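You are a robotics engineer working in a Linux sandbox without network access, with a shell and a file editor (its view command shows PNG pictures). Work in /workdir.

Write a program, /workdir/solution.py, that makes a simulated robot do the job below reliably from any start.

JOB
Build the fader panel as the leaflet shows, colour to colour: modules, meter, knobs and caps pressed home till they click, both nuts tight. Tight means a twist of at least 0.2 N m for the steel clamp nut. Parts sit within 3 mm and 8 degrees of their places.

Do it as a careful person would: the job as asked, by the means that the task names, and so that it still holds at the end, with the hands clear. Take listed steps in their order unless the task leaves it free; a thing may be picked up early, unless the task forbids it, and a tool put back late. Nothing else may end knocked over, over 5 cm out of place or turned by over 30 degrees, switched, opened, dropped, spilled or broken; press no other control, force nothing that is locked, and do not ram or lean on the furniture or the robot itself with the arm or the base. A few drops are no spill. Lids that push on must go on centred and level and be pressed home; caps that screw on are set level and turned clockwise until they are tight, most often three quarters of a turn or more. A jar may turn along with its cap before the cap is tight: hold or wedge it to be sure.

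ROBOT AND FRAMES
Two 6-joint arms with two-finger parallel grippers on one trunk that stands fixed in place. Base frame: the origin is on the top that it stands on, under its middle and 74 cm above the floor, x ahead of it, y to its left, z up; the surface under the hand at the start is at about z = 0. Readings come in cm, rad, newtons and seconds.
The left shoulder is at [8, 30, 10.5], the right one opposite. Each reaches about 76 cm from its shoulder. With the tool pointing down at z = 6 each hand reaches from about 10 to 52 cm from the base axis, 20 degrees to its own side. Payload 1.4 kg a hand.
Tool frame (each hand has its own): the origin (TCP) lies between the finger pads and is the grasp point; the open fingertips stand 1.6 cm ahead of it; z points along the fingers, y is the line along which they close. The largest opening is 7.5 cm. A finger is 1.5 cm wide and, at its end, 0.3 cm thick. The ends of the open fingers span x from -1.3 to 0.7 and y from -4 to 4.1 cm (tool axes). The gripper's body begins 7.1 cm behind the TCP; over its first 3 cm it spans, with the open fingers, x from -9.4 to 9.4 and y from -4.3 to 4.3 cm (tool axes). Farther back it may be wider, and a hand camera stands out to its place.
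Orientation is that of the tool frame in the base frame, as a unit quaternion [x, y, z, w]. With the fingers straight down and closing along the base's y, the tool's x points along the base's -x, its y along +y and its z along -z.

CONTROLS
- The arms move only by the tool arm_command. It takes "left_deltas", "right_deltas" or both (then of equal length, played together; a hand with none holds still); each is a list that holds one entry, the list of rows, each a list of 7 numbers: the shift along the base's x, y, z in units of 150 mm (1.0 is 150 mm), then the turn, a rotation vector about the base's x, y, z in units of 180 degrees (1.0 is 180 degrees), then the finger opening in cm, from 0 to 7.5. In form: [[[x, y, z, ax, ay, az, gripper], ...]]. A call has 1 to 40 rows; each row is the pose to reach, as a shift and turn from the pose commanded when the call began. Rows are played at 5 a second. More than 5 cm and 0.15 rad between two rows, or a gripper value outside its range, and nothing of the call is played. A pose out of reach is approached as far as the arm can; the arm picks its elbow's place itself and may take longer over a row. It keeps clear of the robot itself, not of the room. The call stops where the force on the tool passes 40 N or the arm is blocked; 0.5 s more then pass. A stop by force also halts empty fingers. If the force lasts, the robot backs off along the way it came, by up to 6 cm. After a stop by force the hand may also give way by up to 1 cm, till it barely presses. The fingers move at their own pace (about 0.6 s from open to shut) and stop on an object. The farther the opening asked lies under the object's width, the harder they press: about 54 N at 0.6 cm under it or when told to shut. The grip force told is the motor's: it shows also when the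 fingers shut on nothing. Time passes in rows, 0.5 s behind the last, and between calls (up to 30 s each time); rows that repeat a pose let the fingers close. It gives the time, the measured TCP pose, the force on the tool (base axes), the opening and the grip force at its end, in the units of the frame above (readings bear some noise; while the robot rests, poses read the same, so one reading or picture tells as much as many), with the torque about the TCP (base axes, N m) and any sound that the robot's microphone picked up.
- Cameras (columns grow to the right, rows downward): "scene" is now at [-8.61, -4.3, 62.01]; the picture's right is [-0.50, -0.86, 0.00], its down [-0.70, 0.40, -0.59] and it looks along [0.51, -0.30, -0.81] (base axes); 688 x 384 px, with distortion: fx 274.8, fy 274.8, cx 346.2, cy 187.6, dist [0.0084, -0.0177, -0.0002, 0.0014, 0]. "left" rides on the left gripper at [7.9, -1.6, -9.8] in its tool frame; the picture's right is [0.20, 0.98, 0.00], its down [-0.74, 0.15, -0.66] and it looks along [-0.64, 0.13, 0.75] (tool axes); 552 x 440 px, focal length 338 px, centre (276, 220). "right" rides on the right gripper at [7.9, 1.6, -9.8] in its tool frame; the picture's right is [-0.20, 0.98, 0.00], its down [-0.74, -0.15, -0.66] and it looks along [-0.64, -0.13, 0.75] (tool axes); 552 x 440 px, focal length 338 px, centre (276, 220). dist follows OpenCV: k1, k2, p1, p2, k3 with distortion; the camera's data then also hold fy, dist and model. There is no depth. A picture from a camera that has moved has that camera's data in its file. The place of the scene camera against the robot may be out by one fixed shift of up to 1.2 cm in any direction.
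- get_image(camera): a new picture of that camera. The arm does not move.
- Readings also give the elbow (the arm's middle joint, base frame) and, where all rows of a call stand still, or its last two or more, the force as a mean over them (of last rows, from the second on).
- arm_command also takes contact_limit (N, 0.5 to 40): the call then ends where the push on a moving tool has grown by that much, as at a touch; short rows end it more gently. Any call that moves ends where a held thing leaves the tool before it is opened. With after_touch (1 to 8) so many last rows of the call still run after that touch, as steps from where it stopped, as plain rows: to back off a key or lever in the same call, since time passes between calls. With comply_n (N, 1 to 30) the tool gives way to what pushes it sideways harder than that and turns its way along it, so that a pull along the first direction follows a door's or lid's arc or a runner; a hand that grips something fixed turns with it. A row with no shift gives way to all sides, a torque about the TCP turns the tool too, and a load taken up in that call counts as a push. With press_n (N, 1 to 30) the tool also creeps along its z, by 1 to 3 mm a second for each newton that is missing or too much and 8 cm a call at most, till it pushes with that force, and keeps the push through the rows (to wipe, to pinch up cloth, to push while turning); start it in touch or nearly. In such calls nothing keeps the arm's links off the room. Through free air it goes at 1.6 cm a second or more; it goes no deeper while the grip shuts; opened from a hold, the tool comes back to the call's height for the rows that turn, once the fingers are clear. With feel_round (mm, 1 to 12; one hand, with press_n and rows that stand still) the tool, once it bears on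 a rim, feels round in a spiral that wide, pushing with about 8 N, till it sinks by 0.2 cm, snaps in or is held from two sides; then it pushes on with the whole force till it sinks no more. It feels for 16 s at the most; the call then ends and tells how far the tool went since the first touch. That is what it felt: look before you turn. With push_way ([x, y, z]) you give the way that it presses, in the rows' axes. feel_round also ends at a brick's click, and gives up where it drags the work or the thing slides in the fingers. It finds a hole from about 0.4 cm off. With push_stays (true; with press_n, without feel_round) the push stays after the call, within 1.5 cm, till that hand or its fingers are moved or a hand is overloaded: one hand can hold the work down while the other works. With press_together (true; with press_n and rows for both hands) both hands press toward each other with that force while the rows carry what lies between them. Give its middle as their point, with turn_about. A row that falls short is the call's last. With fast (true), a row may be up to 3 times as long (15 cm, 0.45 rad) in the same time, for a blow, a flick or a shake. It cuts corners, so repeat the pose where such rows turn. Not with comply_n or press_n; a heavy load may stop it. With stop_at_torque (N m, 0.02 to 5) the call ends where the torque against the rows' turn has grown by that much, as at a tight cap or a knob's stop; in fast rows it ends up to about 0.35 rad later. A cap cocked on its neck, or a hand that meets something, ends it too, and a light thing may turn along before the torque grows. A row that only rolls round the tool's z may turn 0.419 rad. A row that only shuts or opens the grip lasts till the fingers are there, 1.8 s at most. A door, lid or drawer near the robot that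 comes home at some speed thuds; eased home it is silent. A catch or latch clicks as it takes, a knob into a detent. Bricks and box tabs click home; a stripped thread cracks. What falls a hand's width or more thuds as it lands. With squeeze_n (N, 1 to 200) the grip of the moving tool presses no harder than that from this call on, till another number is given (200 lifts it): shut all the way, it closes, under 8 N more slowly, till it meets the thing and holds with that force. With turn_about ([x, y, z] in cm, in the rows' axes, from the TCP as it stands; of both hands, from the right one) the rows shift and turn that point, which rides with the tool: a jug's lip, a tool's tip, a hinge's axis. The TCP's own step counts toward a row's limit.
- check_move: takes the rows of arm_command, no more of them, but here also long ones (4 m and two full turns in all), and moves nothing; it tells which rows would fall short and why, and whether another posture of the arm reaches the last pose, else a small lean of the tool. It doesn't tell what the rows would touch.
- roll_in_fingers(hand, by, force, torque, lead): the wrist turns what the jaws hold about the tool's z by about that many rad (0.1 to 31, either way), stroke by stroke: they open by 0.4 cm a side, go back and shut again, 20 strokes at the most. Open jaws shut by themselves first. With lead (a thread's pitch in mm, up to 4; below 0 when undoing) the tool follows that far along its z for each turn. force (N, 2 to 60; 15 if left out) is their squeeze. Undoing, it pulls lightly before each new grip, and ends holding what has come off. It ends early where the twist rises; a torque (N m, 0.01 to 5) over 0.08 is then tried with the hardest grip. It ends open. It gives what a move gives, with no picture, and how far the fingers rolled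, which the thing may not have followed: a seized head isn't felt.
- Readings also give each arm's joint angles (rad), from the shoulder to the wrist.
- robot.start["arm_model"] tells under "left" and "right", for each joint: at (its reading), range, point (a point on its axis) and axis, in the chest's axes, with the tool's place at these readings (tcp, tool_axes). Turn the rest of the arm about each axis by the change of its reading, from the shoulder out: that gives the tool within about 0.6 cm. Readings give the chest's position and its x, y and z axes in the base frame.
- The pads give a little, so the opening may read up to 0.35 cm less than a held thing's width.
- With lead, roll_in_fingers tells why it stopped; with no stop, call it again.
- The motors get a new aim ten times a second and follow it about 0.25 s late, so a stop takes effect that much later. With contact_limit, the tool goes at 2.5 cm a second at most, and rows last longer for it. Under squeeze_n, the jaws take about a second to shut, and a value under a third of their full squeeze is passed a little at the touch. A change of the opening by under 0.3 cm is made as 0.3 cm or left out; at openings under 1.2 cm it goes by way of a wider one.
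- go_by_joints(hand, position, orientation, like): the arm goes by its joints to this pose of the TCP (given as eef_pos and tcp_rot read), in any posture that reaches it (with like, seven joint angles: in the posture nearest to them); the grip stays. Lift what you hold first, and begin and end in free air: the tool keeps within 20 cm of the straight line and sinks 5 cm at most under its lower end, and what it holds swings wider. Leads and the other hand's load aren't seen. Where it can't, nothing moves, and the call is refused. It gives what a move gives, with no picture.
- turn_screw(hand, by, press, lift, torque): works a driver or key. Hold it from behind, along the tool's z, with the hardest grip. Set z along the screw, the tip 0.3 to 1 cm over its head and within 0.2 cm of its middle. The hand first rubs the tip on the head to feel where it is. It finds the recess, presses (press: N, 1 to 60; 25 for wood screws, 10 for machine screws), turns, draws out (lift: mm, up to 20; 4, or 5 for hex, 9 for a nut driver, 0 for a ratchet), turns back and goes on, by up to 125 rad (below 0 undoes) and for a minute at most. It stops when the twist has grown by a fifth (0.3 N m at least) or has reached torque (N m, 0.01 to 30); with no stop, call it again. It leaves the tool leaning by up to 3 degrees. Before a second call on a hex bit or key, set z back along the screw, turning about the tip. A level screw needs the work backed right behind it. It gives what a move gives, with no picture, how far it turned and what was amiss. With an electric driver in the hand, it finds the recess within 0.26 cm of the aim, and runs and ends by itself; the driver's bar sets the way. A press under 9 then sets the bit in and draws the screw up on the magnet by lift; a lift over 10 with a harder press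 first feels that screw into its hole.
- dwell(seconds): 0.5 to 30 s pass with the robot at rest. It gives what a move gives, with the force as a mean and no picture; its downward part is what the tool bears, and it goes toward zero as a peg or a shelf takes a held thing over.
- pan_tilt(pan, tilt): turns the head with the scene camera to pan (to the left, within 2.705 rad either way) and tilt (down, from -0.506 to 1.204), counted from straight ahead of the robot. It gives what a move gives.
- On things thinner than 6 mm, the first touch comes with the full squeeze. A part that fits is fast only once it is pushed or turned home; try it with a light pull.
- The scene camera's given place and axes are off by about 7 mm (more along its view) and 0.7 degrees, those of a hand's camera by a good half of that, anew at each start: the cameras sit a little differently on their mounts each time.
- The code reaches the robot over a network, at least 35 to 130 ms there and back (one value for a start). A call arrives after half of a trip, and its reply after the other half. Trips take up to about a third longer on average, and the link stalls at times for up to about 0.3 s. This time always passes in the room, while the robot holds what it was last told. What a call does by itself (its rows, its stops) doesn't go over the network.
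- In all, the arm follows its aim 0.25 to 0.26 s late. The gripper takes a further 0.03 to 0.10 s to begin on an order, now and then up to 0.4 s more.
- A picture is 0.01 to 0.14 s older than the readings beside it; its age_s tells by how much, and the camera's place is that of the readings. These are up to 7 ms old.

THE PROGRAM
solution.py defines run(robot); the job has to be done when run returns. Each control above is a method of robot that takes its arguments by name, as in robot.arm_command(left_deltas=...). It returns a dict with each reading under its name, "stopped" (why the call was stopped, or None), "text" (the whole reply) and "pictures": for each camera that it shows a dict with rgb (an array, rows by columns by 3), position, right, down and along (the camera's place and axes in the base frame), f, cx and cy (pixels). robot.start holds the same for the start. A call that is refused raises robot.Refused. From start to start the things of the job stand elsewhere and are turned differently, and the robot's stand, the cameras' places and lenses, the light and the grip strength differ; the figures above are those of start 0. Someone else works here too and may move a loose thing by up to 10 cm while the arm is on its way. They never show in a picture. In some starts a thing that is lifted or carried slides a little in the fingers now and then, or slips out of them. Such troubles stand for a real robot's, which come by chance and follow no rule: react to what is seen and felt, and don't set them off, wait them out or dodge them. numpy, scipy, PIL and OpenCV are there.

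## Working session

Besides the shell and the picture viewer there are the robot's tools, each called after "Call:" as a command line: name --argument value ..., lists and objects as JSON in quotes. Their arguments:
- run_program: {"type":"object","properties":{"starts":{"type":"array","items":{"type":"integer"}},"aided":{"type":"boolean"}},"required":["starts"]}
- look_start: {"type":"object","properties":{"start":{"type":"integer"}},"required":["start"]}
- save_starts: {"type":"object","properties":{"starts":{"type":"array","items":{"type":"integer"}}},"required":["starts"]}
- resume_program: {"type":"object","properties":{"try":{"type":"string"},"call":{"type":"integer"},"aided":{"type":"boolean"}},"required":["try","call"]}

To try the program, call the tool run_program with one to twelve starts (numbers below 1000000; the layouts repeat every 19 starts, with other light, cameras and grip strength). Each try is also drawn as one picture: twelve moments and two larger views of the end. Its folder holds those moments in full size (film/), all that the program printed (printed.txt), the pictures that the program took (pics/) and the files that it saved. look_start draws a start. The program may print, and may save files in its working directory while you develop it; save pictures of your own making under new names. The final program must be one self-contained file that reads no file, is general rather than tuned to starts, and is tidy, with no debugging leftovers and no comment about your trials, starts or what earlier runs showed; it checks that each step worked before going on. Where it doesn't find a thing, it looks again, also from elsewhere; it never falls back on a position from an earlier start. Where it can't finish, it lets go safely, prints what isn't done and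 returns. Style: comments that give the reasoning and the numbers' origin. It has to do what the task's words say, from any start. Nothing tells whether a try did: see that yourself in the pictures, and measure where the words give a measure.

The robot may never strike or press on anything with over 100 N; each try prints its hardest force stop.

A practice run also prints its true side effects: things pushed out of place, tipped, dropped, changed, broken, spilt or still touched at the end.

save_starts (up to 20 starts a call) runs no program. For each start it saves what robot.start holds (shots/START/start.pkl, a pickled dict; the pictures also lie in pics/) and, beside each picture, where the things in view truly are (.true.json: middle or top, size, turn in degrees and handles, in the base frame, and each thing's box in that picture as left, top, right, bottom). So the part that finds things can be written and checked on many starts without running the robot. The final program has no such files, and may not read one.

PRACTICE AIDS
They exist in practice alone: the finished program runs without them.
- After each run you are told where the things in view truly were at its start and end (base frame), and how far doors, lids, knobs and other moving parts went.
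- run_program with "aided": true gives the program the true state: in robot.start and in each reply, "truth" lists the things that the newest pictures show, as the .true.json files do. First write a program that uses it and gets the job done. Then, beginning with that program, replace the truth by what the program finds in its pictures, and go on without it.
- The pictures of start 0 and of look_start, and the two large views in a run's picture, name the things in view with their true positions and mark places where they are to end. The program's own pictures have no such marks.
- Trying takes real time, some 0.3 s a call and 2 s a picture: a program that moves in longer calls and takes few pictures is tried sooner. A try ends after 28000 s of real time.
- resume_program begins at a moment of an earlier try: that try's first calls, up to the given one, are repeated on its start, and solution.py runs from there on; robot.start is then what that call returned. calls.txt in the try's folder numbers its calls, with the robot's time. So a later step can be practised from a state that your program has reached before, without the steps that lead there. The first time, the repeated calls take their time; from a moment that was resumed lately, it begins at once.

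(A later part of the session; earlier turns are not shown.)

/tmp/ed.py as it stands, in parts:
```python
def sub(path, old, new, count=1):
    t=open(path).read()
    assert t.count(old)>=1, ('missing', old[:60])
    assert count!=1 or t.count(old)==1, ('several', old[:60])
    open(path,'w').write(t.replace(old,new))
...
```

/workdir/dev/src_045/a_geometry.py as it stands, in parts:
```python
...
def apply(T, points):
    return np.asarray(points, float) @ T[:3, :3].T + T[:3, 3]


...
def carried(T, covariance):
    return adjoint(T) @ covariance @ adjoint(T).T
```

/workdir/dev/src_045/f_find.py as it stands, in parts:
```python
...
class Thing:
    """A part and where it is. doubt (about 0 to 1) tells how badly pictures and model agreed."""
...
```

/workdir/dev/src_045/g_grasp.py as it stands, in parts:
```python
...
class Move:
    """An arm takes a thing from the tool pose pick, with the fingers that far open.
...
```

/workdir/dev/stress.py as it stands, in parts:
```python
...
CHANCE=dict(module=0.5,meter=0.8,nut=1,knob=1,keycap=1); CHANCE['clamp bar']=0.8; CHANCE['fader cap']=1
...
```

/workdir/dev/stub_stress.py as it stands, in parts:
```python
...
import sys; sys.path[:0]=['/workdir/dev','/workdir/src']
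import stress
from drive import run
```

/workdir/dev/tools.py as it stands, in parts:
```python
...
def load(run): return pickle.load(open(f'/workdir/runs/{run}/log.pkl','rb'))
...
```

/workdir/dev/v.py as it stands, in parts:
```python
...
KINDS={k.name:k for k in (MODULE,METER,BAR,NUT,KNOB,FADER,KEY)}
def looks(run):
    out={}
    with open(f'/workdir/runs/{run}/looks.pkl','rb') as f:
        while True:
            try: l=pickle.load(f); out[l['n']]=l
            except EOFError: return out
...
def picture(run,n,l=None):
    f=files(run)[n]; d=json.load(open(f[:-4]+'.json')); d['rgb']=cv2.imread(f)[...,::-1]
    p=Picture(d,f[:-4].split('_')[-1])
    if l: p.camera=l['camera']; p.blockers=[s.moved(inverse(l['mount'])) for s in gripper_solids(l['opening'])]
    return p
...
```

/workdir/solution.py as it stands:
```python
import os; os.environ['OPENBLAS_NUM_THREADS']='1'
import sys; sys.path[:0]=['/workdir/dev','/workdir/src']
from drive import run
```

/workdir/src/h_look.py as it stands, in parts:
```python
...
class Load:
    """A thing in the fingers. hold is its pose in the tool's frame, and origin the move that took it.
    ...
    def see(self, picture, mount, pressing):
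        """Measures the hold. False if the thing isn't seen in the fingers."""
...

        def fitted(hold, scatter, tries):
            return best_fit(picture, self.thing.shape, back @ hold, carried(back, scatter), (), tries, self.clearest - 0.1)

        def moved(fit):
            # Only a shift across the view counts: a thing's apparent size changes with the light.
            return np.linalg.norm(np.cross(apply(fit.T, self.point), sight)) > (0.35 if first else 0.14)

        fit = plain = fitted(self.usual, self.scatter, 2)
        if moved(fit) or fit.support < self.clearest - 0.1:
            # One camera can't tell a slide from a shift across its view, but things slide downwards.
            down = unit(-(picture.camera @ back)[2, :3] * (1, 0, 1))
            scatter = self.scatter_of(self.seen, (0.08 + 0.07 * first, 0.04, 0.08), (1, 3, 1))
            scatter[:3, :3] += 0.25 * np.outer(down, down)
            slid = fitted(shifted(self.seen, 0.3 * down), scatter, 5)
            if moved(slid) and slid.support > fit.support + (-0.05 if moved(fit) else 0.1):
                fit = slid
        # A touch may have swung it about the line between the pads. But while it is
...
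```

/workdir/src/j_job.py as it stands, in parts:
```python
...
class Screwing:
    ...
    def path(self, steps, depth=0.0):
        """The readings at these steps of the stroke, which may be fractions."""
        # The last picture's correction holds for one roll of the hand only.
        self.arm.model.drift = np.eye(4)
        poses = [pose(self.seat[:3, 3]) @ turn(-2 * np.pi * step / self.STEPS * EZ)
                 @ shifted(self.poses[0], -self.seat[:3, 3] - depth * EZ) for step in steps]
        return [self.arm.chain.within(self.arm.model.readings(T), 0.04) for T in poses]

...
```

```bash
cd /workdir/dev; python v.py 045_start55 122,127 0 1.5 2 o; sed -n 150,386p ../src/b_vision.py
```

```text
def hidden(points, solids, grow):
    """Which points (camera frame) lie behind one of the solids, each grown by grow."""
    if not solids or not len(points):
        return np.zeros(len(points), bool)
    planes = np.concatenate([s.planes for s in solids]).astype(np.float32)
    first = np.cumsum([0] + [len(s.planes) for s in solids[:-1]])
    rate = planes[:, :3] @ points.T.astype(np.float32)
    rate[np.abs(rate) < 1e-6] = 1e-6
    share = (grow - planes[:, 3:]) / rate
    enter = np.maximum.reduceat(np.where(rate < 0, share, 0), first)
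    leave = np.minimum.reduceat(np.where(rate > 0, share, 1), first)
    return (enter < leave).any(axis=0)


class Picture:
    """An image with its lens. blockers are solids in the camera's frame, such as the fingers."""

    def __init__(self, data, name="scene"):
        self.name, self.rgb = name, np.asarray(data["rgb"], np.uint8)
        self.height, self.width = self.rgb.shape[:2]
        self.focal = np.array([data["f"], data.get("fy", data["f"])], float)
        self.centre = np.array([data["cx"], data["cy"]]) - 0.5
        self.dist = np.asarray(data["dist"], float) if "dist" in data else None
        axes = np.c_[data["right"], data["down"], data["along"]]
        self.given = pose(data["position"], Rotation.from_matrix(axes).as_matrix())
        self.camera = self.given
        self.blockers = []
        grey = self.soft.mean(axis=2)
        self.grain = max(0.15, 1.5 * float(np.median(np.abs(np.diff(grey, axis=1)))))

    @property
    @functools.lru_cache(maxsize=3)
    def soft(self):
        return cv2.GaussianBlur(self.rgb.astype(np.float32), (0, 0), 0.7)

    @property
    @functools.lru_cache(maxsize=1)
    def edge_field(self):
        """Strength and direction of the edges, as the cosine and sine of twice their normal's angle."""
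        dx, dy = (cv2.Sobel(self.soft, cv2.CV_32F, *order, scale=0.25) for order in ((1, 0), (0, 1)))
        xx, xy, yy = (dx * dx).sum(2), (dx * dy).sum(2), (dy * dy).sum(2)
        clear = 4 * (2.5 * self.grain + 0.025 * self.soft.mean(axis=2)) ** 2
        return cv2.GaussianBlur(np.dstack([xx - yy, 2 * xy]) / (xx + yy + clear)[..., None], (0, 0), 1.3)

    def project(self, points):
        xy = points[..., :2] / np.maximum(points[..., 2:], 0.5)
        if self.dist is not None:
            k1, k2, p1, p2, k3 = self.dist
            x, y = xy[..., 0], xy[..., 1]
            r2 = np.minimum(x * x + y * y, 3.0)
            bulge = 1 + r2 * (k1 + r2 * (k2 + r2 * k3))
            xy = np.stack([x * bulge + 2 * p1 * x * y + p2 * (r2 + 2 * x * x),
                           y * bulge + p1 * (r2 + 2 * y * y) + 2 * p2 * x * y], axis=-1)
        return xy * self.focal + self.centre

    def pixel(self, points):
        """Where points of the base frame appear."""
        return self.project(apply(inverse(self.camera), points))

    def on_level(self, pixel, z):
        """The points at height z (base frame) that pixels show."""
        xy = (np.asarray(pixel, float) - self.centre) / self.focal
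        if self.dist is not None:
            xy = cv2.undistortPoints(xy.reshape(-1, 1, 2), np.eye(3), self.dist).reshape(xy.shape)
        ray = xy @ self.camera[:3, :2].T + self.camera[:3, 2]
        return self.camera[:3, 3] + ray * (np.asarray(z)[..., None] - self.camera[2, 3]) / np.minimum(ray[..., 2:], -1e-3)

    def inside(self, uv, border=3):
        return ((uv >= border) & (uv <= (self.width - 1 - border, self.height - 1 - border))).all(-1)

    def shows(self, points, solids=(), grow=0.1):
        """Which points (base frame) are in view, hidden neither by blockers nor by these solids."""
        back = inverse(self.camera)
        local = apply(back, points)
        seen = (local[:, 2] > 2) & self.inside(self.project(local))
        seen[seen] = ~hidden(local[seen], self.blockers + [s.moved(back) for s in solids], grow)
        return seen

    def sample(self, uv, image=None):
        """Colours, or the values of another image, at an array (n, m, 2) of places."""
        image = self.soft if image is None else image
        return cv2.remap(image, uv.astype(np.float32), None, cv2.INTER_LINEAR,
                         borderMode=cv2.BORDER_REPLICATE)


class Edges:
    """The edge points of a shape that a picture shows when the shape is at T (camera frame)."""

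    def __init__(self, picture, shape, T, blockers=(), anywhere=False):
        R = T[:3, :3].T
        point, along = apply(T, shape.point), shape.along @ R
        face1, face2, inward = shape.face1 @ R, shape.face2 @ R, shape.inward @ R
        sight = unit(point)
        seen1, seen2 = -(face1 * sight).sum(1), -(face2 * sight).sum(1)
        across = unit(np.cross(along, sight))
        curved = ~shape.face1.any(axis=1)
        outline = curved | (seen1 * seen2 < 0)
        away = np.where(curved, np.sign(shape.radius), np.sign(((face1 + face2) * across).sum(1)))
        point = point + across * (away * np.abs(shape.radius) * outline)[:, None]
        inward = np.where(outline[:, None], -across * away[:, None], inward)
        # A face seen edge-on brings two edges too close together to tell apart.
        keep = curved | (np.maximum(seen1, seen2) > 0.15)
        keep &= outline | ((shape.radius == 0) & (np.minimum(seen1, seen2) > 0.12))
        keep &= (point[:, 2] > 2) & (np.abs((along * sight).sum(1)) < 0.97)
        keep &= (shape.side @ R * sight).sum(1) <= 0
        if not anywhere:
            keep &= picture.inside(picture.project(point))
        index = np.flatnonzero(keep)
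        near = point[index] - 0.05 * sight[index]
        covered = hidden(near, [s.moved(T) for s in shape.solids], -0.02)
        covered |= hidden(near - 0.25 * sight[index], list(blockers), 0.08)
        covered |= hidden(point[index], picture.blockers, 0.09)
        self.index = index = index[~covered]
        self.point, self.weight, self.outline = point[index], shape.weight[index], outline[index]
        self.uv = picture.project(self.point)
        self.tangent = unit(picture.project(self.point + 0.01 * along[index]) - self.uv)
        normal = self.tangent[:, ::-1] * (1, -1)
        into = picture.project(self.point + 0.01 * inward[index]) - self.uv
        self.normal = normal * np.where((normal * into).sum(1) < 0, -1, 1)[:, None]
        self.key = unit(np.where(self.outline[:, None], shape.outline_key[index],
                                 shape.crease_key[index]))
        # How far each point moves across its edge, in pixels, for a small motion of the shape.
        depth = self.point[:, 2:]
        scaled = self.normal * picture.focal
        pull = np.c_[scaled, -(scaled * self.point[:, :2] / depth).sum(1)] / depth
        self.motion = np.c_[pull, np.cross(self.point, pull)]

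    def __len__(self):
        return len(self.index)

    def profiles(self, picture, reach):
        """Edge strength (0 to 1) and raw contrast at half-pixel steps across each edge."""
        steps = np.arange(-2 * reach - 1, 2 * reach + 2) * 0.5
        places = self.uv[:, None] + steps[None, :, None] * self.normal[:, None]
        colour = sum(picture.sample(places + k * self.tangent[:, None]) for k in (-1.5, 0, 1.5)) / 3
        change = colour[:, 2:] - colour[:, :-2]
        contrast = np.linalg.norm(change, axis=2)
        keyed = np.einsum("nsc,nc->ns", change, self.key)
        contrast[(keyed < 0.1 * contrast) & self.key.any(axis=1)[:, None]] = 0
        contrast[~picture.inside(places[:, 1:-1], 1)] = 0
        # What counts as a clear edge scales with the grain and with the brightness there.
        clear = 2.5 * picture.grain + 0.025 * colour[:, 1:-1].mean(axis=2)
        return steps[1:-1], contrast ** 2 / (contrast ** 2 + 2 * clear ** 2), contrast

    def match(self, picture, doubt):
        """Offset of the likeliest edge from each point, and its strength."""
        doubt = np.broadcast_to(doubt, len(self))
        steps, strength, contrast = self.profiles(picture, int(min(12, 2 + 2.5 * doubt.max())))
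        peak = np.zeros_like(contrast, bool)
        peak[:, 1:-1] = (contrast[:, 1:-1] > contrast[:, :-2]) & (contrast[:, 1:-1] >= contrast[:, 2:])
        merit = peak * strength * contrast ** 0.5 * np.exp(-0.5 * (steps / doubt[:, None]) ** 2)
        best = np.clip(merit.argmax(axis=1), 1, len(steps) - 2)
        row = np.arange(len(self))
        a, b, c = (contrast[row, best + k] for k in (-1, 0, 1))
        offset = steps[best] + np.clip(0.25 * (c - a) / np.maximum(2 * b - a - c, 1e-6), -0.25, 0.25)
        return offset, strength[row, best] * peak[row, best]


def root(covariance):
    values, vectors = np.linalg.eigh(covariance)
    return vectors * np.sqrt(np.maximum(values, 1e-14))


class Fit:
    """A shape's pose T in the camera's frame, from its edges and a prior (T0, covariance).

    support is the share of the visible edge points that found an edge where the fit
    puts them, count their number; information tells what the picture alone fixes.
    """

    NOISE = 0.35  # px: error of one whole edge

    def __init__(self, picture, shape, T0, covariance, blockers=(), start=None, search=True):
        self.T, self.covariance = T0 if start is None else start, covariance
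        self.support, self.count, self.information = 0.0, 0, np.zeros((6, 6))
        S = root(covariance)
        z = np.zeros(6) if start is None else np.linalg.solve(S, six_of(start @ inverse(T0)))
        doubts = (1.5, 1.0, 0.8, 0.8) if search else (2.5, 1.5, 1.0, 0.8, 0.8)
        for round_ in range(2 * search + len(doubts)):
            edges = Edges(picture, shape, self.T, blockers)
            if len(edges) < 6:
                return
            J = edges.motion @ S
            if round_ < 2 * search:
                step = self.search(picture, edges, J, z, 1.0 if round_ == 0 else 0.4)
            else:
                doubt = doubts[round_ - 2 * search]
                offset, strength = edges.match(picture, doubt)
                step = np.zeros(6)
                for _ in range(4):
                    miss = (offset - J @ step) / (0.7 * doubt)
                    w = edges.weight * strength / (1 + miss ** 2) ** 2 / self.NOISE ** 2
                    H = J.T @ (w[:, None] * J) + np.eye(6)
                    step = np.linalg.solve(H, J.T @ (w * offset) - z)
            z = z + step
            self.T = small_pose(S @ step) @ self.T
        self.covariance = S @ np.linalg.solve(H, S.T)
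        self.information = edges.motion.T @ (w[:, None] * edges.motion)
        self.strain = float(np.linalg.norm(z))
        self.edges, self.found = edges, strength * (np.abs(offset - J @ step) < 1.0)
        self.count = len(edges)
        self.support = float(np.average(self.found, weights=edges.weight))

    @staticmethod
    def search(picture, edges, J, z, width):
        """The step that puts most points on edges: a random search that narrows down."""
        pick = np.unique(np.linspace(0, len(edges) - 1, 400).astype(int))
        size = width * np.linalg.norm(J, axis=1)
        reach = int(np.clip(3 * np.percentile(size, 80) + 2, 3, 45))
        strength = edges.profiles(picture, reach)[1][pick]
        J, weight, row = J[pick], edges.weight[pick] * len(edges) / len(pick), np.arange(len(pick))
        random = np.random.default_rng(0)
        best, steps = np.zeros((1, 6)), random.normal(size=(1500, 6)) * width
        # Directions in which the points move much are narrowed first.
        gain, axes = np.linalg.eigh(J.T @ J / len(J))
        for blur in np.geomspace(max(0.8, reach / 7), 0.6, 5):
            table = cv2.GaussianBlur(strength, (2 * int(5 * blur) + 1, 1), 2 * blur, sigmaY=0.1,
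                                     borderType=cv2.BORDER_CONSTANT) * np.sqrt(max(1, blur))
            steps = np.r_[best, steps]
            at = np.clip(np.rint(2 * (steps @ J.T + reach)).astype(int), 0, 4 * reach)
            score = table[row, at] @ weight - 0.25 * ((steps + z) ** 2).sum(1)
            best = steps[np.argsort(-score)[:12]]
            jitter = np.minimum(0.5 * width, 0.6 * blur / np.sqrt(gain + 1e-9))
            steps = np.repeat(best, 50, axis=0) + (random.normal(size=(600, 6)) * jitter) @ axes.T
        return best[0]


def best_fit(picture, shape, T0, covariance, blockers=(), tries=6, enough=0.7):
    """Fit() from several starts, for a prior so wide that it may lock on the wrong edges."""
    random, S = np.random.default_rng(1), root(covariance)
    best = Fit(picture, shape, T0, covariance, blockers)
    for _ in range(tries - 1):
        if best.support >= enough:
            break
        fit = Fit(picture, shape, T0, covariance, blockers, start=small_pose(S @ random.normal(size=6)) @ T0)
        best = max(best, fit, key=lambda f: f.support * min(f.count, 60))
    return best
```

View /workdir/view/a.png

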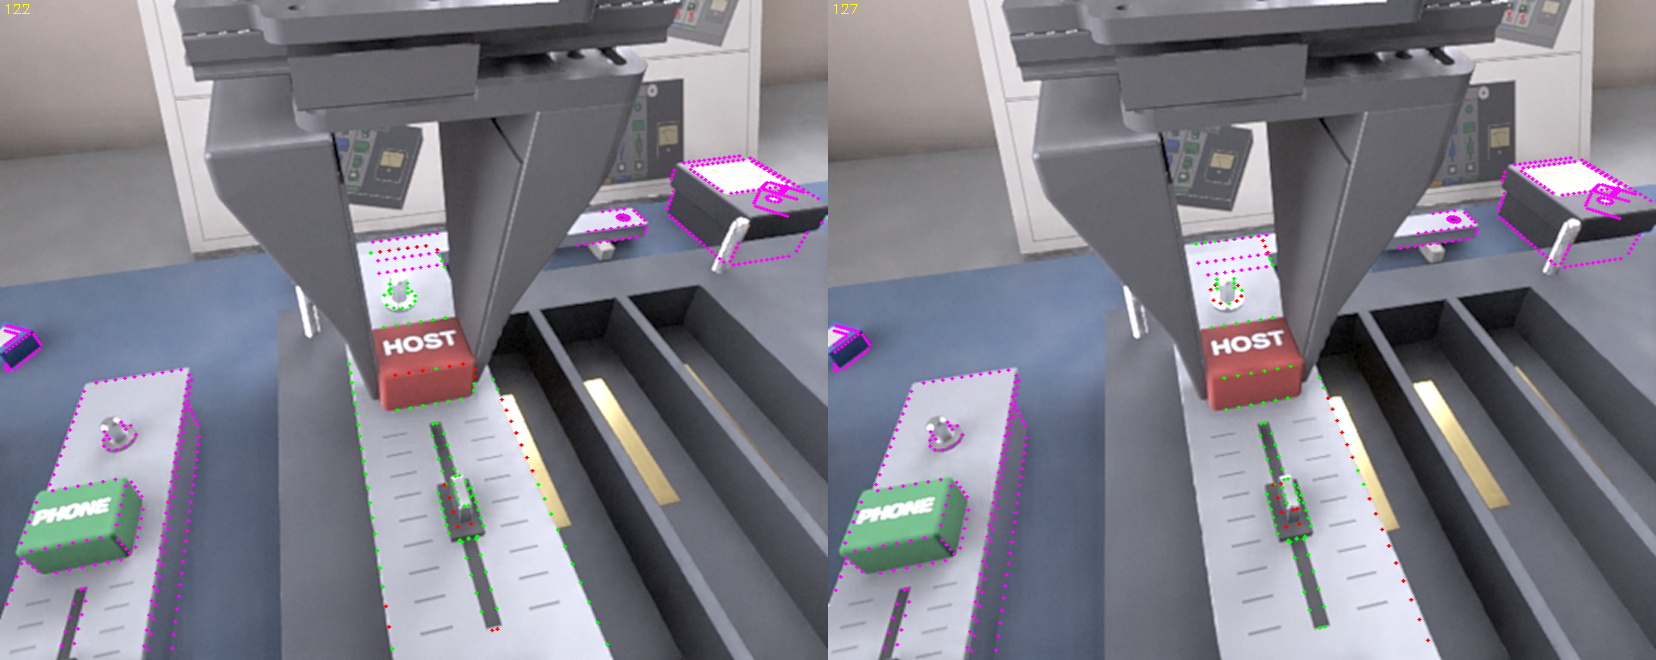

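```bash
cd /workdir; python - <<'E'
import sys; sys.path.insert(0,'dev')
from ed import sub
sub('src/h_look.py','''        fit = plain = fitted(self.usual, self.scatter, 2)
''','''        # Edges in the background may lead a search astray, so the last hold is followed up as well.
        kept = Fit(picture, self.thing.shape, back @ self.usual, carried(back, self.scatter), (), back @ self.seen, False)
        fit = plain = max(kept, fitted(self.usual, self.scatter, 2), key=lambda f: f.support * f.count)
''')
E
cd dev; cat > t_see2.py <<'E'
"""t_see2.py SRC RUN.. : frame-to-frame jumps of the held part's feet"""
import sys; sys.path[:0]=[sys.argv[1]]
import j_job
from v import *
import h_look,re,collections
assert sys.argv[1] in h_look.__file__
h_look.say=lambda *a: None
J=collections.defaultdict(list); bad=collections.Counter()
for RUN in sys.argv[2:]:
  L=looks(RUN); load=None
  PR={int(l.split()[0]) for l in open(f'/workdir/runs/{RUN}/dev.txt') if ' ## ' in l}
  for n,l in L.items():
    if not l['load']: load=None; continue
    k,c,hold,usual=l['load']; K=KINDS[k]
    if load is None: load=Load(Thing(K,c,np.eye(4)),usual,Move(None,None,None,None,None,1,1,0),0); cnt=0
    p=picture(RUN,n,l); before=load.seen; ok=load.see(p,l['mount'],n in PR); cnt+=1
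    bad[k]+=not ok
    if ok and cnt>2: J[k].append(np.linalg.norm(apply(load.seen,K.feet)-apply(before,K.feet),axis=1).max())
for k,v in J.items(): v=np.array(v); print(k,len(v),'median %.3f p90 %.3f mean %.3f'%(np.median(v),np.percentile(v,90),v.mean()),'>0.15:',(v>.15).sum(),'>0.3:',(v>.3).sum(),'unseen',bad[k])
E
export OPENBLAS_NUM_THREADS=1; R="045_start47 045_start48 045_start49 045_start50 045_start51 045_start52 045_start53 045_start55"; (python t_see2.py /workdir/src $R > /tmp/r1.txt 2>&1 & python t_see2.py /workdir/dev/src_045 $R > /tmp/r2.txt 2>&1; wait); echo new; cat /tmp/r1.txt; echo old; cat /tmp/r2.txt
```

```text
new
module 256 median 0.049 p90 0.207 mean 0.090 >0.15: 40 >0.3: 12 unseen 0
meter 33 median 0.019 p90 0.090 mean 0.041 >0.15: 1 >0.3: 0 unseen 0
clamp bar 25 median 0.040 p90 0.146 mean 0.069 >0.15: 1 >0.3: 1 unseen 0
nut 82 median 0.024 p90 0.075 mean 0.032 >0.15: 1 >0.3: 0 unseen 0
knob 148 median 0.025 p90 0.070 mean 0.035 >0.15: 3 >0.3: 0 unseen 0
fader cap 148 median 0.021 p90 0.073 mean 0.030 >0.15: 0 >0.3: 0 unseen 2
keycap 131 median 0.017 p90 0.044 mean 0.022 >0.15: 0 >0.3: 0 unseen 0
old
module 256 median 0.059 p90 0.235 mean 0.114 >0.15: 48 >0.3: 18 unseen 0
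meter 33 median 0.025 p90 0.177 mean 0.060 >0.15: 4 >0.3: 0 unseen 0
clamp bar 25 median 0.047 p90 0.146 mean 0.069 >0.15: 1 >0.3: 1 unseen 0
nut 82 median 0.024 p90 0.067 mean 0.032 >0.15: 1 >0.3: 0 unseen 0
knob 148 median 0.027 p90 0.066 mean 0.035 >0.15: 3 >0.3: 0 unseen 0
fader cap 148 median 0.022 p90 0.073 mean 0.030 >0.15: 0 >0.3: 0 unseen 2
keycap 131 median 0.016 p90 0.045 mean 0.022 >0.15: 0 >0.3: 0 unseen 0
```

```bash
cd /workdir/dev; cat > t_see3.py <<'E'
import sys; sys.path[:0]=[sys.argv[1]]
import j_job
from v import *
import h_look
h_look.say=lambda *a: None
RUN=sys.argv[2]; L=looks(RUN); load=None; out=[]
PR={int(l.split()[0]) for l in open(f'/workdir/runs/{RUN}/dev.txt') if ' ## ' in l}
for n,l in L.items():
    if not l['load'] or l['load'][0]!='module':
        if out: print(' '.join(out)); out=[]
        load=None; continue
    k,c,hold,usual=l['load']; K=KINDS[k]
    if load is None: load=Load(Thing(K,c,np.eye(4)),usual,Move(None,None,None,None,None,1,1,0),0); out=[c]
    p=picture(RUN,n,l); ok=load.see(p,l['mount'],n in PR); out.append('%.1f%s'%(gap(load.gripped,load.hold)[4]/DEG,'*'*(n in PR)))
E
python t_see3.py /workdir/dev/src_045 045_start55; echo; python t_see3.py /workdir/src 045_start55
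```

```text
red -0.2 -0.2 -0.3 0.7* 0.6 0.4 -3.1 0.5 -2.6 0.6 1.0 0.3* 0.1 -2.7 0.4 0.1 0.2 0.9* 0.8 2.1* 2.2 -1.8 2.2 0.9 1.7* 1.8* 1.8*
yellow -0.3 -0.8 -0.6 -0.2 -1.0* -0.9 -0.9 -1.2 -0.3* -0.2 -0.2* -0.5 -0.4 -0.2 0.1* 0.7 0.3 -0.8* -0.8 -0.8 -0.3* -0.3 -0.2 -0.8* -0.7* -0.7*
blue 0.2 0.4 0.3 0.4* 0.4 0.4 0.3 0.4 0.4 0.2* -1.8* -1.7*
green -0.1 0.0 -0.2 0.5* 0.4 1.1* 1.0 1.5* 1.5 1.7 2.2* 1.4 2.7* 2.9 2.8 2.8 2.1* 2.7 2.7 4.0* 3.5 3.2 3.3 2.2* 2.3* 2.5*

red -0.2 -0.2 -0.3 0.7* 0.6 0.7 0.6 0.6 0.6 0.6 1.0 0.4* 0.4 0.4 0.4 0.4 0.4 0.9* 0.8 2.1* 2.2 -1.8 2.2 0.7 1.7* 1.8* 1.8*
yellow -0.3 -0.8 -0.6 -0.2 -1.0* -0.9 -0.9 -1.2 -0.3* -0.2 -0.2* -0.5 -0.4 -0.2 0.1* 0.7 0.3 -0.8* -0.8 -0.8 -0.3* -0.3 -0.2 -0.8* -0.7* -0.7*
blue 0.2 0.4 0.3 0.4* 0.3 0.4 0.3 0.4 0.4 0.2* -1.8* -1.8*
green -0.1 0.0 -0.2 0.5* 0.4 1.1* 1.0 1.5* 1.5 1.6 2.2* 1.4 2.7* 2.9 2.8 2.8 2.1* 2.7 2.7 4.0* 3.5 3.2 3.3 2.2* 2.3* 2.5*
```

```bash
cd /workdir; cat dev/stub_stress.py; cat > dev/stress_big.py <<'E'
from stress import *
import stress
CHANCE.update(module=1,meter=1); CHANCE['clamp bar']=1
del STEPS[3:]
E
sed 's/import stress/import stress_big/; s/from stress import/from stress_big import/' dev/stub_stress.py > solution.py; cat solution.py; rm -rf dev/src_046; cp -r src dev/src_046
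```

```text
import os; os.environ['OPENBLAS_NUM_THREADS']='1'
import sys; sys.path[:0]=['/workdir/dev','/workdir/src']
import stress
from drive import run
import os; os.environ['OPENBLAS_NUM_THREADS']='1'
import sys; sys.path[:0]=['/workdir/dev','/workdir/src']
import stress_big
from drive import run
```

Call:
run_program --starts '[0,2,4,7,8,9,12,13]' --aided true

```text
start 0: the program ran to its end; ended at 1098 s after 649 calls; force stops 0; side effects: none; picture: runs/046_start0/film.png
truly, at the start (base frame, cm): module clamp bar middle [46.5, -13.5, 2.3], turned -90.0 degrees; red channel module middle [29.5, -36.5, 3.1], turned -90.0 degrees; red gain knob middle [16.8, -53.8, 0.8], turned 94.0 degrees; red fader cap middle [11.9, 7.9, 0.7], turned -85.0 degrees; red square keycap middle [41.9, 7.6, 1.6], turned -147.0 degrees; yellow channel module middle [29.5, -44.5, 3.1], turned -90.0 degrees; yellow gain knob middle [44.8, 24.9, 0.9], turned 49.0 degrees; yellow fader cap middle [44.4, -56.1, 1.7], turned 49.0 degrees; yellow square keycap middle [49.9, -54.8, 1.6], turned -16.0 degrees; blue channel module middle [29.5, 11.5, 3.1], turned -90.0 degrees; blue fader cap middle [46.7, -39.7, 1.7], turned 44.0 degrees; blue square keycap middle [45.6, 19.5, 1.6], turned 130.0 degrees; green channel module middle [29.5, 3.5, 3.1], turned -90.0 degrees; green gain knob middle [47.0, 12.1, 1.9], turned -18.0 degrees; green fader cap middle [40.3, -52.6, 1.7], turned 116.0 degrees; green square keycap middle [22.9, 20.4, 1.6], turned -57.0 degrees
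truly, at the end (base frame, cm): module clamp bar middle [38.2, -13.5, 5.2], turned -90.0 degrees; red channel module middle [30.0, -7.2, 4.1], turned -90.0 degrees; red gain knob middle [16.8, -53.8, 0.8], turned 94.0 degrees; red fader cap middle [11.9, 7.9, 0.7], turned -85.0 degrees; red square keycap middle [41.9, 7.6, 1.6], turned -147.0 degrees; yellow channel module middle [30.0, -11.4, 4.1], turned -90.0 degrees; yellow gain knob middle [44.8, 24.9, 0.9], turned 49.0 degrees; yellow fader cap middle [44.4, -56.1, 1.7], turned 49.0 degrees; yellow square keycap middle [49.9, -54.8, 1.6], turned -16.0 degrees; blue channel module middle [30.0, -15.6, 4.1], turned -90.0 degrees; blue gain knob middle [16.7, -42.5, 0.9], turned -103.0 degrees; blue fader cap middle [46.7, -39.7, 1.7], turned 44.0 degrees; blue square keycap middle [45.6, 19.5, 1.6], turned 130.0 degrees; green channel module middle [30.0, -19.8, 4.1], turned -90.0 degrees; green gain knob middle [47.0, 12.1, 1.9], turned -18.0 degrees; green fader cap middle [40.3, -52.6, 1.7], turned 116.0 degrees
UNDONE ['meter', 'tightening the nuts']

start 2: the program ran to its end; ended at 870 s after 522 calls; force stops 0; side effects: none; picture: runs/046_start2/film.png
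truly, at the start (base frame, cm): module clamp bar middle [46.5, -13.5, 2.3], turned -90.0 degrees; red channel module middle [29.5, -36.5, 3.1], turned -90.0 degrees; red fader cap middle [11.5, 4.8, 0.7], turned -144.0 degrees; red square keycap middle [30.0, 23.2, 1.6], turned -96.0 degrees; yellow channel module middle [29.5, -44.5, 3.1], turned -90.0 degrees; yellow gain knob middle [40.3, 22.0, 1.9], turned -115.0 degrees; yellow fader cap middle [39.0, -49.3, 1.7], turned -99.0 degrees; yellow square keycap middle [49.3, -39.1, 1.6], turned -57.0 degrees; blue channel module middle [29.5, 11.5, 3.1], turned -90.0 degrees; blue fader cap middle [40.9, -45.8, 1.7], turned -57.0 degrees; blue square keycap middle [34.1, 33.1, 0.6], turned -16.0 degrees; green channel module middle [29.5, 3.5, 3.1], turned -90.0 degrees; green gain knob middle [47.1, 26.0, 0.9], turned -156.0 degrees; green fader cap middle [46.1, -54.2, 1.7], turned 69.0 degrees; green square keycap middle [7.0, 6.9, 0.6], turned -108.0 degrees; needle meter middle [45.7, -30.5, 2.8], turned -90.0 degrees
truly, at the end (base frame, cm): module clamp bar middle [38.3, -13.6, 5.2], turned 90.0 degrees; red channel module middle [30.0, -7.2, 4.1], turned -90.0 degrees; red gain knob middle [16.6, -53.1, 0.8], turned 83.0 degrees; red fader cap middle [11.5, 4.8, 0.7], turned -144.0 degrees; red square keycap middle [30.0, 23.2, 1.6], turned -96.0 degrees; yellow channel module middle [30.0, -11.4, 4.1], turned -90.0 degrees; yellow gain knob middle [40.3, 22.0, 1.9], turned -115.0 degrees; yellow fader cap middle [39.0, -49.3, 1.7], turned -99.0 degrees; yellow square keycap middle [49.3, -39.1, 1.6], turned -57.0 degrees; blue channel module middle [30.0, -15.6, 4.1], turned -90.0 degrees; blue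 gain knob middle [12.7, -39.5, 0.9], turned 8.0 degrees; blue fader cap middle [40.9, -45.8, 1.7], turned -57.0 degrees; blue square keycap middle [34.1, 33.1, 0.6], turned -16.0 degrees; green channel module middle [30.0, -19.8, 4.1], turned -90.0 degrees; green gain knob middle [47.1, 26.0, 0.9], turned -156.0 degrees; green fader cap middle [46.1, -54.2, 1.7], turned 69.0 degrees
UNDONE ['meter', 'tightening the nuts']

start 4: the program ran to its end; ended at 660 s after 448 calls; force stops 0; side effects: none; picture: runs/046_start4/film.png
truly, at the start (base frame, cm): module clamp bar middle [46.5, -8.5, 2.3], turned -90.0 degrees; red channel module middle [30.5, -29.4, 3.1], turned 93.0 degrees; red gain knob middle [13.9, -23.8, 0.9], turned 28.0 degrees; red fader cap middle [13.0, 16.6, 0.7], turned 77.0 degrees; red square keycap middle [51.4, 15.1, 1.0], turned -77.0 degrees; yellow channel module middle [29.5, -39.5, 3.1], turned -90.0 degrees; yellow gain knob middle [47.9, 19.9, 1.9], turned -8.0 degrees; yellow fader cap middle [41.5, -35.2, 1.7], turned -80.0 degrees; yellow square keycap middle [48.0, -37.7, 1.6], turned 107.0 degrees; blue channel module middle [29.5, 16.5, 3.1], turned -90.0 degrees; blue fader cap middle [46.5, -42.0, 1.7], turned 86.0 degrees; blue square keycap middle [30.1, 38.5, 0.6], turned 12.0 degrees; green channel module middle [29.5, 8.5, 3.1], turned -90.0 degrees; green gain knob middle [50.2, 25.8, 1.9], turned 106.0 degrees; green fader cap middle [41.9, -48.8, 1.7], turned -43.0 degrees; green square keycap middle [16.8, 7.3, 1.0], turned 4.0 degrees
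truly, at the end (base frame, cm): module clamp bar middle [38.2, -8.5, 5.2], turned 90.0 degrees; red channel module middle [30.0, -2.2, 4.1], turned -90.0 degrees; red gain knob middle [13.9, -23.8, 0.9], turned 28.0 degrees; red fader cap middle [13.0, 16.6, 0.7], turned 77.0 degrees; red square keycap middle [51.4, 15.1, 1.0], turned -77.0 degrees; yellow channel module middle [30.0, -6.4, 4.1], turned -90.0 degrees; yellow gain knob middle [47.9, 19.9, 1.9], turned -8.0 degrees; yellow fader cap middle [41.5, -35.2, 1.7], turned -80.0 degrees; yellow square keycap middle [48.0, -37.7, 1.6], turned 107.0 degrees; blue channel module middle [30.0, -10.6, 4.1], turned -90.0 degrees; blue fader cap middle [46.5, -42.0, 1.7], turned 86.0 degrees; blue square keycap middle [30.1, 38.5, 0.6], turned 12.0 degrees; green channel module middle [30.0, -14.8, 4.1], turned -90.0 degrees; green gain knob middle [50.2, 25.8, 1.9], turned 106.0 degrees; green fader cap middle [41.9, -48.8, 1.7], turned -44.0 degrees; green square keycap middle [16.8, 7.3, 1.0], turned 4.0 degrees
UNDONE ['tightening the nuts']

start 7: the program ran to its end; ended at 916 s after 529 calls; force stops 0; side effects: none; picture: runs/046_start7/film.png
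truly, at the start (base frame, cm): module clamp bar middle [46.5, -13.5, 2.3], turned -90.0 degrees; red channel module middle [29.5, -36.5, 3.1], turned -90.0 degrees; red gain knob middle [26.7, -49.4, 1.9], turned -58.0 degrees; red fader cap middle [13.7, 6.2, 0.7], turned 135.0 degrees; red square keycap middle [32.8, 31.5, 0.6], turned 17.0 degrees; yellow channel module middle [29.5, -44.5, 3.1], turned -90.0 degrees; yellow gain knob middle [50.3, 7.1, 1.9], turned 75.0 degrees; yellow fader cap middle [36.2, -52.8, 1.7], turned -39.0 degrees; yellow square keycap middle [46.7, -51.1, 1.6], turned -25.0 degrees; blue channel module middle [29.5, 11.5, 3.1], turned -90.0 degrees; blue gain knob middle [16.9, -33.8, 0.8], turned -91.0 degrees; blue fader cap middle [51.5, -48.8, 1.2], turned 114.0 degrees; blue square keycap middle [45.8, 24.5, 1.0], turned 80.0 degrees; green channel module middle [29.5, 3.5, 3.1], turned -90.0 degrees; green gain knob middle [45.4, 27.6, 0.9], turned -10.0 degrees; green fader cap middle [45.7, -56.4, 1.7], turned -135.0 degrees
truly, at the end (base frame, cm): module clamp bar middle [38.2, -13.6, 5.2], turned 90.0 degrees; red channel module middle [30.0, -7.2, 4.1], turned -90.0 degrees; red gain knob middle [26.7, -49.4, 1.9], turned -58.0 degrees; red fader cap middle [13.7, 6.2, 0.7], turned 135.0 degrees; red square keycap middle [32.8, 31.5, 0.6], turned 17.0 degrees; yellow channel module middle [30.0, -11.4, 4.1], turned -90.0 degrees; yellow gain knob middle [50.3, 7.1, 1.9], turned 75.0 degrees; yellow fader cap middle [36.2, -52.8, 1.7], turned -39.0 degrees; yellow square keycap middle [46.7, -51.1, 1.6], turned -25.0 degrees; blue channel module middle [30.0, -15.6, 4.1], turned -90.0 degrees; blue gain knob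 middle [16.9, -33.8, 0.8], turned -91.0 degrees; blue fader cap middle [51.5, -48.9, 1.2], turned 113.0 degrees; blue square keycap middle [45.8, 24.5, 1.0], turned 80.0 degrees; green channel module middle [30.0, -19.8, 4.1], turned -90.0 degrees; green gain knob middle [45.4, 27.6, 0.9], turned -10.0 degrees; green fader cap middle [45.7, -56.4, 1.7], turned -135.0 degrees
UNDONE ['meter', 'tightening the nuts']

start 8: the program ran to its end; ended at 997 s after 601 calls; force stops 0; side effects: none; picture: runs/046_start8/film.png
truly, at the start (base frame, cm): module clamp bar middle [46.5, -3.5, 2.3], turned -90.0 degrees; red channel module middle [29.5, -26.5, 3.1], turned -90.0 degrees; red fader cap middle [3.0, 11.0, 0.7], turned 0.0 degrees; red square keycap middle [38.6, 39.6, 0.6], turned -26.0 degrees; yellow channel module middle [29.5, -34.5, 3.1], turned -90.0 degrees; yellow gain knob middle [40.2, 34.8, 0.9], turned 9.0 degrees; yellow fader cap middle [32.1, -39.8, 1.7], turned 171.0 degrees; yellow square keycap middle [40.3, -45.3, 1.6], turned 94.0 degrees; blue channel module middle [29.5, 21.5, 3.1], turned -90.0 degrees; blue fader cap middle [47.7, -44.3, 1.7], turned 1.0 degrees; blue square keycap middle [33.1, 29.1, 1.6], turned -180.0 degrees; green channel module middle [29.5, 13.5, 3.1], turned -90.0 degrees; green gain knob middle [46.6, 29.5, 1.9], turned -94.0 degrees; green fader cap middle [37.0, -44.5, 1.7], turned -9.0 degrees; green square keycap middle [15.8, 13.5, 0.6], turned 73.0 degrees; needle meter middle [45.5, -25.3, 2.8], turned 81.0 degrees
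truly, at the end (base frame, cm): module clamp bar middle [41.6, -2.9, 2.0], turned -88.0 degrees; red channel module middle [30.0, 2.8, 4.1], turned -90.0 degrees; red gain knob middle [15.0, -42.4, 0.8], turned -164.0 degrees; red fader cap middle [3.0, 11.0, 0.7], turned 0.0 degrees; red square keycap middle [38.6, 39.6, 0.6], turned -26.0 degrees; yellow channel module middle [30.0, -1.4, 4.1], turned -90.0 degrees; yellow gain knob middle [40.2, 34.8, 0.9], turned 9.0 degrees; yellow fader cap middle [32.1, -39.8, 1.7], turned 171.0 degrees; yellow square keycap middle [40.3, -45.3, 1.6], turned 94.0 degrees; blue channel module middle [30.0, -5.6, 4.1], turned -90.0 degrees; blue gain knob middle [14.0, -39.9, 0.9], turned 128.0 degrees; blue fader cap middle [47.7, -44.3, 1.7], turned 1.0 degrees; blue square keycap middle [33.1, 29.1, 1.6], turned -180.0 degrees; green channel module middle [30.0, -9.8, 4.1], turned -90.0 degrees; green gain knob middle [46.6, 29.5, 1.9], turned -94.0 degrees; green fader cap middle [37.0, -44.5, 1.7], turned -9.0 degrees
UNDONE ['clamp bar', 'tightening the nuts']

start 9: the program ran to its end; ended at 836 s after 551 calls; force stops 0; side effects: none; picture: runs/046_start9/film.png
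truly, at the start (base frame, cm): module clamp bar middle [46.5, -13.5, 2.3], turned -90.0 degrees; red channel module middle [29.5, -36.5, 3.1], turned -90.0 degrees; red gain knob middle [20.6, -49.5, 1.9], turned 82.0 degrees; red fader cap middle [11.7, 8.0, 0.7], turned 168.0 degrees; red square keycap middle [41.5, 24.8, 1.0], turned -103.0 degrees; yellow channel module middle [29.5, -44.5, 3.1], turned -90.0 degrees; yellow gain knob middle [40.7, 13.0, 1.9], turned -96.0 degrees; yellow fader cap middle [43.9, -43.0, 1.7], turned 82.0 degrees; yellow square keycap middle [49.8, -54.5, 1.6], turned -76.0 degrees; blue channel module middle [29.5, 11.5, 3.1], turned -90.0 degrees; blue gain knob middle [22.3, -56.0, 1.9], turned -52.0 degrees; blue fader cap middle [49.9, -24.9, 1.7], turned 24.0 degrees; blue square keycap middle [49.1, 29.5, 0.6], turned 33.0 degrees; green channel module middle [29.5, 3.5, 3.1], turned -90.0 degrees; green gain knob middle [50.1, 7.6, 1.9], turned 168.0 degrees; green square keycap middle [17.8, 6.5, 1.2], turned 126.0 degrees
truly, at the end (base frame, cm): module clamp bar middle [38.3, -13.4, 5.2], turned 90.0 degrees; red channel module middle [30.0, -7.2, 4.1], turned -90.0 degrees; red gain knob middle [20.6, -49.5, 1.9], turned 82.0 degrees; red fader cap middle [11.7, 8.0, 0.7], turned 168.0 degrees; red square keycap middle [41.5, 24.8, 1.0], turned -103.0 degrees; yellow channel module middle [30.0, -11.4, 4.1], turned -90.0 degrees; yellow gain knob middle [40.7, 13.0, 1.9], turned -96.0 degrees; yellow fader cap middle [43.9, -43.0, 1.7], turned 82.0 degrees; yellow square keycap middle [49.8, -54.5, 1.6], turned -76.0 degrees; blue channel module middle [30.0, -15.6, 4.1], turned -90.0 degrees; blue gain knob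 middle [22.3, -56.0, 1.9], turned -52.0 degrees; blue fader cap middle [49.9, -24.9, 1.7], turned 24.0 degrees; blue square keycap middle [49.1, 29.5, 0.6], turned 33.0 degrees; green channel module middle [30.0, -19.8, 4.1], turned -90.0 degrees; green gain knob middle [50.1, 7.6, 1.9], turned 168.0 degrees; green fader cap middle [42.9, -53.7, 1.7], turned -105.0 degrees
UNDONE ['tightening the nuts']

start 12: the program ran to its end; ended at 898 s after 603 calls; force stops 0; side effects: none; picture: runs/046_start12/film.png
truly, at the start (base frame, cm): module clamp bar middle [46.5, -23.5, 2.3], turned -90.0 degrees; red channel module middle [29.5, -46.5, 3.1], turned -90.0 degrees; red gain knob middle [16.1, -48.7, 0.9], turned 82.0 degrees; red fader cap middle [5.7, -10.4, 0.7], turned -46.0 degrees; red square keycap middle [39.3, 21.0, 0.6], turned -148.0 degrees; yellow channel module middle [35.0, -57.1, 3.1], turned 93.0 degrees; yellow gain knob middle [43.8, 11.6, 1.9], turned -97.0 degrees; yellow fader cap middle [41.9, -65.1, 1.7], turned 158.0 degrees; yellow square keycap middle [38.3, -65.8, 1.6], turned -36.0 degrees; blue channel module middle [29.5, 1.5, 3.1], turned -90.0 degrees; blue gain knob middle [27.8, -50.9, 1.9], turned -75.0 degrees; blue fader cap middle [49.9, -54.3, 1.7], turned 80.0 degrees; blue square keycap middle [39.1, 6.3, 1.6], turned 43.0 degrees; green channel module middle [29.5, -6.5, 3.1], turned -90.0 degrees; green gain knob middle [47.4, 1.1, 1.9], turned 0.0 degrees; green square keycap middle [10.5, 3.1, 0.6], turned -112.0 degrees
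truly, at the end (base frame, cm): module clamp bar middle [38.3, -23.4, 5.2], turned -90.0 degrees; red channel module middle [30.0, -17.2, 4.1], turned -90.0 degrees; red gain knob middle [16.1, -48.7, 0.9], turned 82.0 degrees; red fader cap middle [5.7, -10.4, 0.7], turned -46.0 degrees; red square keycap middle [39.3, 21.0, 0.6], turned -148.0 degrees; yellow channel module middle [30.0, -21.4, 4.1], turned -90.0 degrees; yellow gain knob middle [43.8, 11.6, 1.9], turned -97.0 degrees; yellow fader cap middle [41.9, -65.1, 1.7], turned 158.0 degrees; yellow square keycap middle [38.3, -65.8, 1.6], turned -36.0 degrees; blue channel module middle [30.0, -25.6, 4.1], turned -90.0 degrees; blue gain knob middle [27.8, -50.9, 1.9], turned -75.0 degrees; blue fader cap middle [49.9, -54.3, 1.7], turned 80.0 degrees; blue square keycap middle [39.1, 6.3, 1.6], turned 42.0 degrees; green channel module middle [30.0, -29.8, 4.1], turned -90.0 degrees; green gain knob middle [47.4, 1.1, 1.9], turned 0.0 degrees; green fader cap middle [31.5, -65.4, 1.7], turned 158.0 degrees
UNDONE ['meter', 'tightening the nuts']

start 13: the program ran to its end; ended at 594 s after 395 calls; force stops 0; side effects: none; picture: runs/046_start13/film.png
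truly, at the start (base frame, cm): module clamp bar middle [46.5, -13.5, 2.3], turned -90.0 degrees; red channel module middle [29.5, -36.5, 3.1], turned -90.0 degrees; red gain knob middle [16.7, -57.3, 0.9], turned -19.0 degrees; red fader cap middle [9.4, 15.9, 0.7], turned 71.0 degrees; red square keycap middle [47.8, 13.4, 1.6], turned 8.0 degrees; yellow channel module middle [29.5, -44.5, 3.1], turned -90.0 degrees; yellow gain knob middle [41.1, 17.3, 1.9], turned -171.0 degrees; yellow fader cap middle [38.2, -58.3, 0.7], turned -74.0 degrees; yellow square keycap middle [51.5, -48.1, 1.0], turned 3.0 degrees; blue channel module middle [29.5, 11.5, 3.1], turned -90.0 degrees; blue fader cap middle [47.5, -45.6, 1.7], turned -92.0 degrees; blue square keycap middle [34.7, 25.0, 1.0], turned 163.0 degrees; green channel module middle [29.5, 3.5, 3.1], turned -90.0 degrees; green gain knob middle [43.5, 8.6, 1.9], turned -21.0 degrees; green fader cap middle [47.0, -52.6, 1.7], turned -94.0 degrees; green square keycap middle [8.8, 9.0, 0.6], turned 58.0 degrees
truly, at the end (base frame, cm): module clamp bar middle [38.3, -13.6, 5.2], turned 90.0 degrees; red channel module middle [30.0, -7.2, 4.1], turned -90.0 degrees; red gain knob middle [16.7, -57.3, 0.9], turned -19.0 degrees; red fader cap middle [9.4, 15.9, 0.7], turned 71.0 degrees; red square keycap middle [47.8, 13.4, 1.6], turned 8.0 degrees; yellow channel module middle [30.0, -11.4, 4.1], turned -90.0 degrees; yellow gain knob middle [41.1, 17.3, 1.9], turned -171.0 degrees; yellow fader cap middle [38.2, -58.3, 0.7], turned -74.0 degrees; yellow square keycap middle [51.5, -48.1, 1.0], turned 3.0 degrees; blue channel module middle [30.0, -15.6, 4.1], turned -90.0 degrees; blue gain knob middle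 [14.2, -45.3, 0.9], turned 71.0 degrees; blue fader cap middle [47.5, -45.6, 1.7], turned -91.0 degrees; blue square keycap middle [34.7, 25.0, 1.0], turned 163.0 degrees; green channel module middle [30.0, -19.8, 4.1], turned -90.0 degrees; green gain knob middle [43.5, 8.6, 1.9], turned -21.0 degrees; green fader cap middle [47.0, -52.6, 1.7], turned -93.0 degrees
UNDONE ['tightening the nuts']
```

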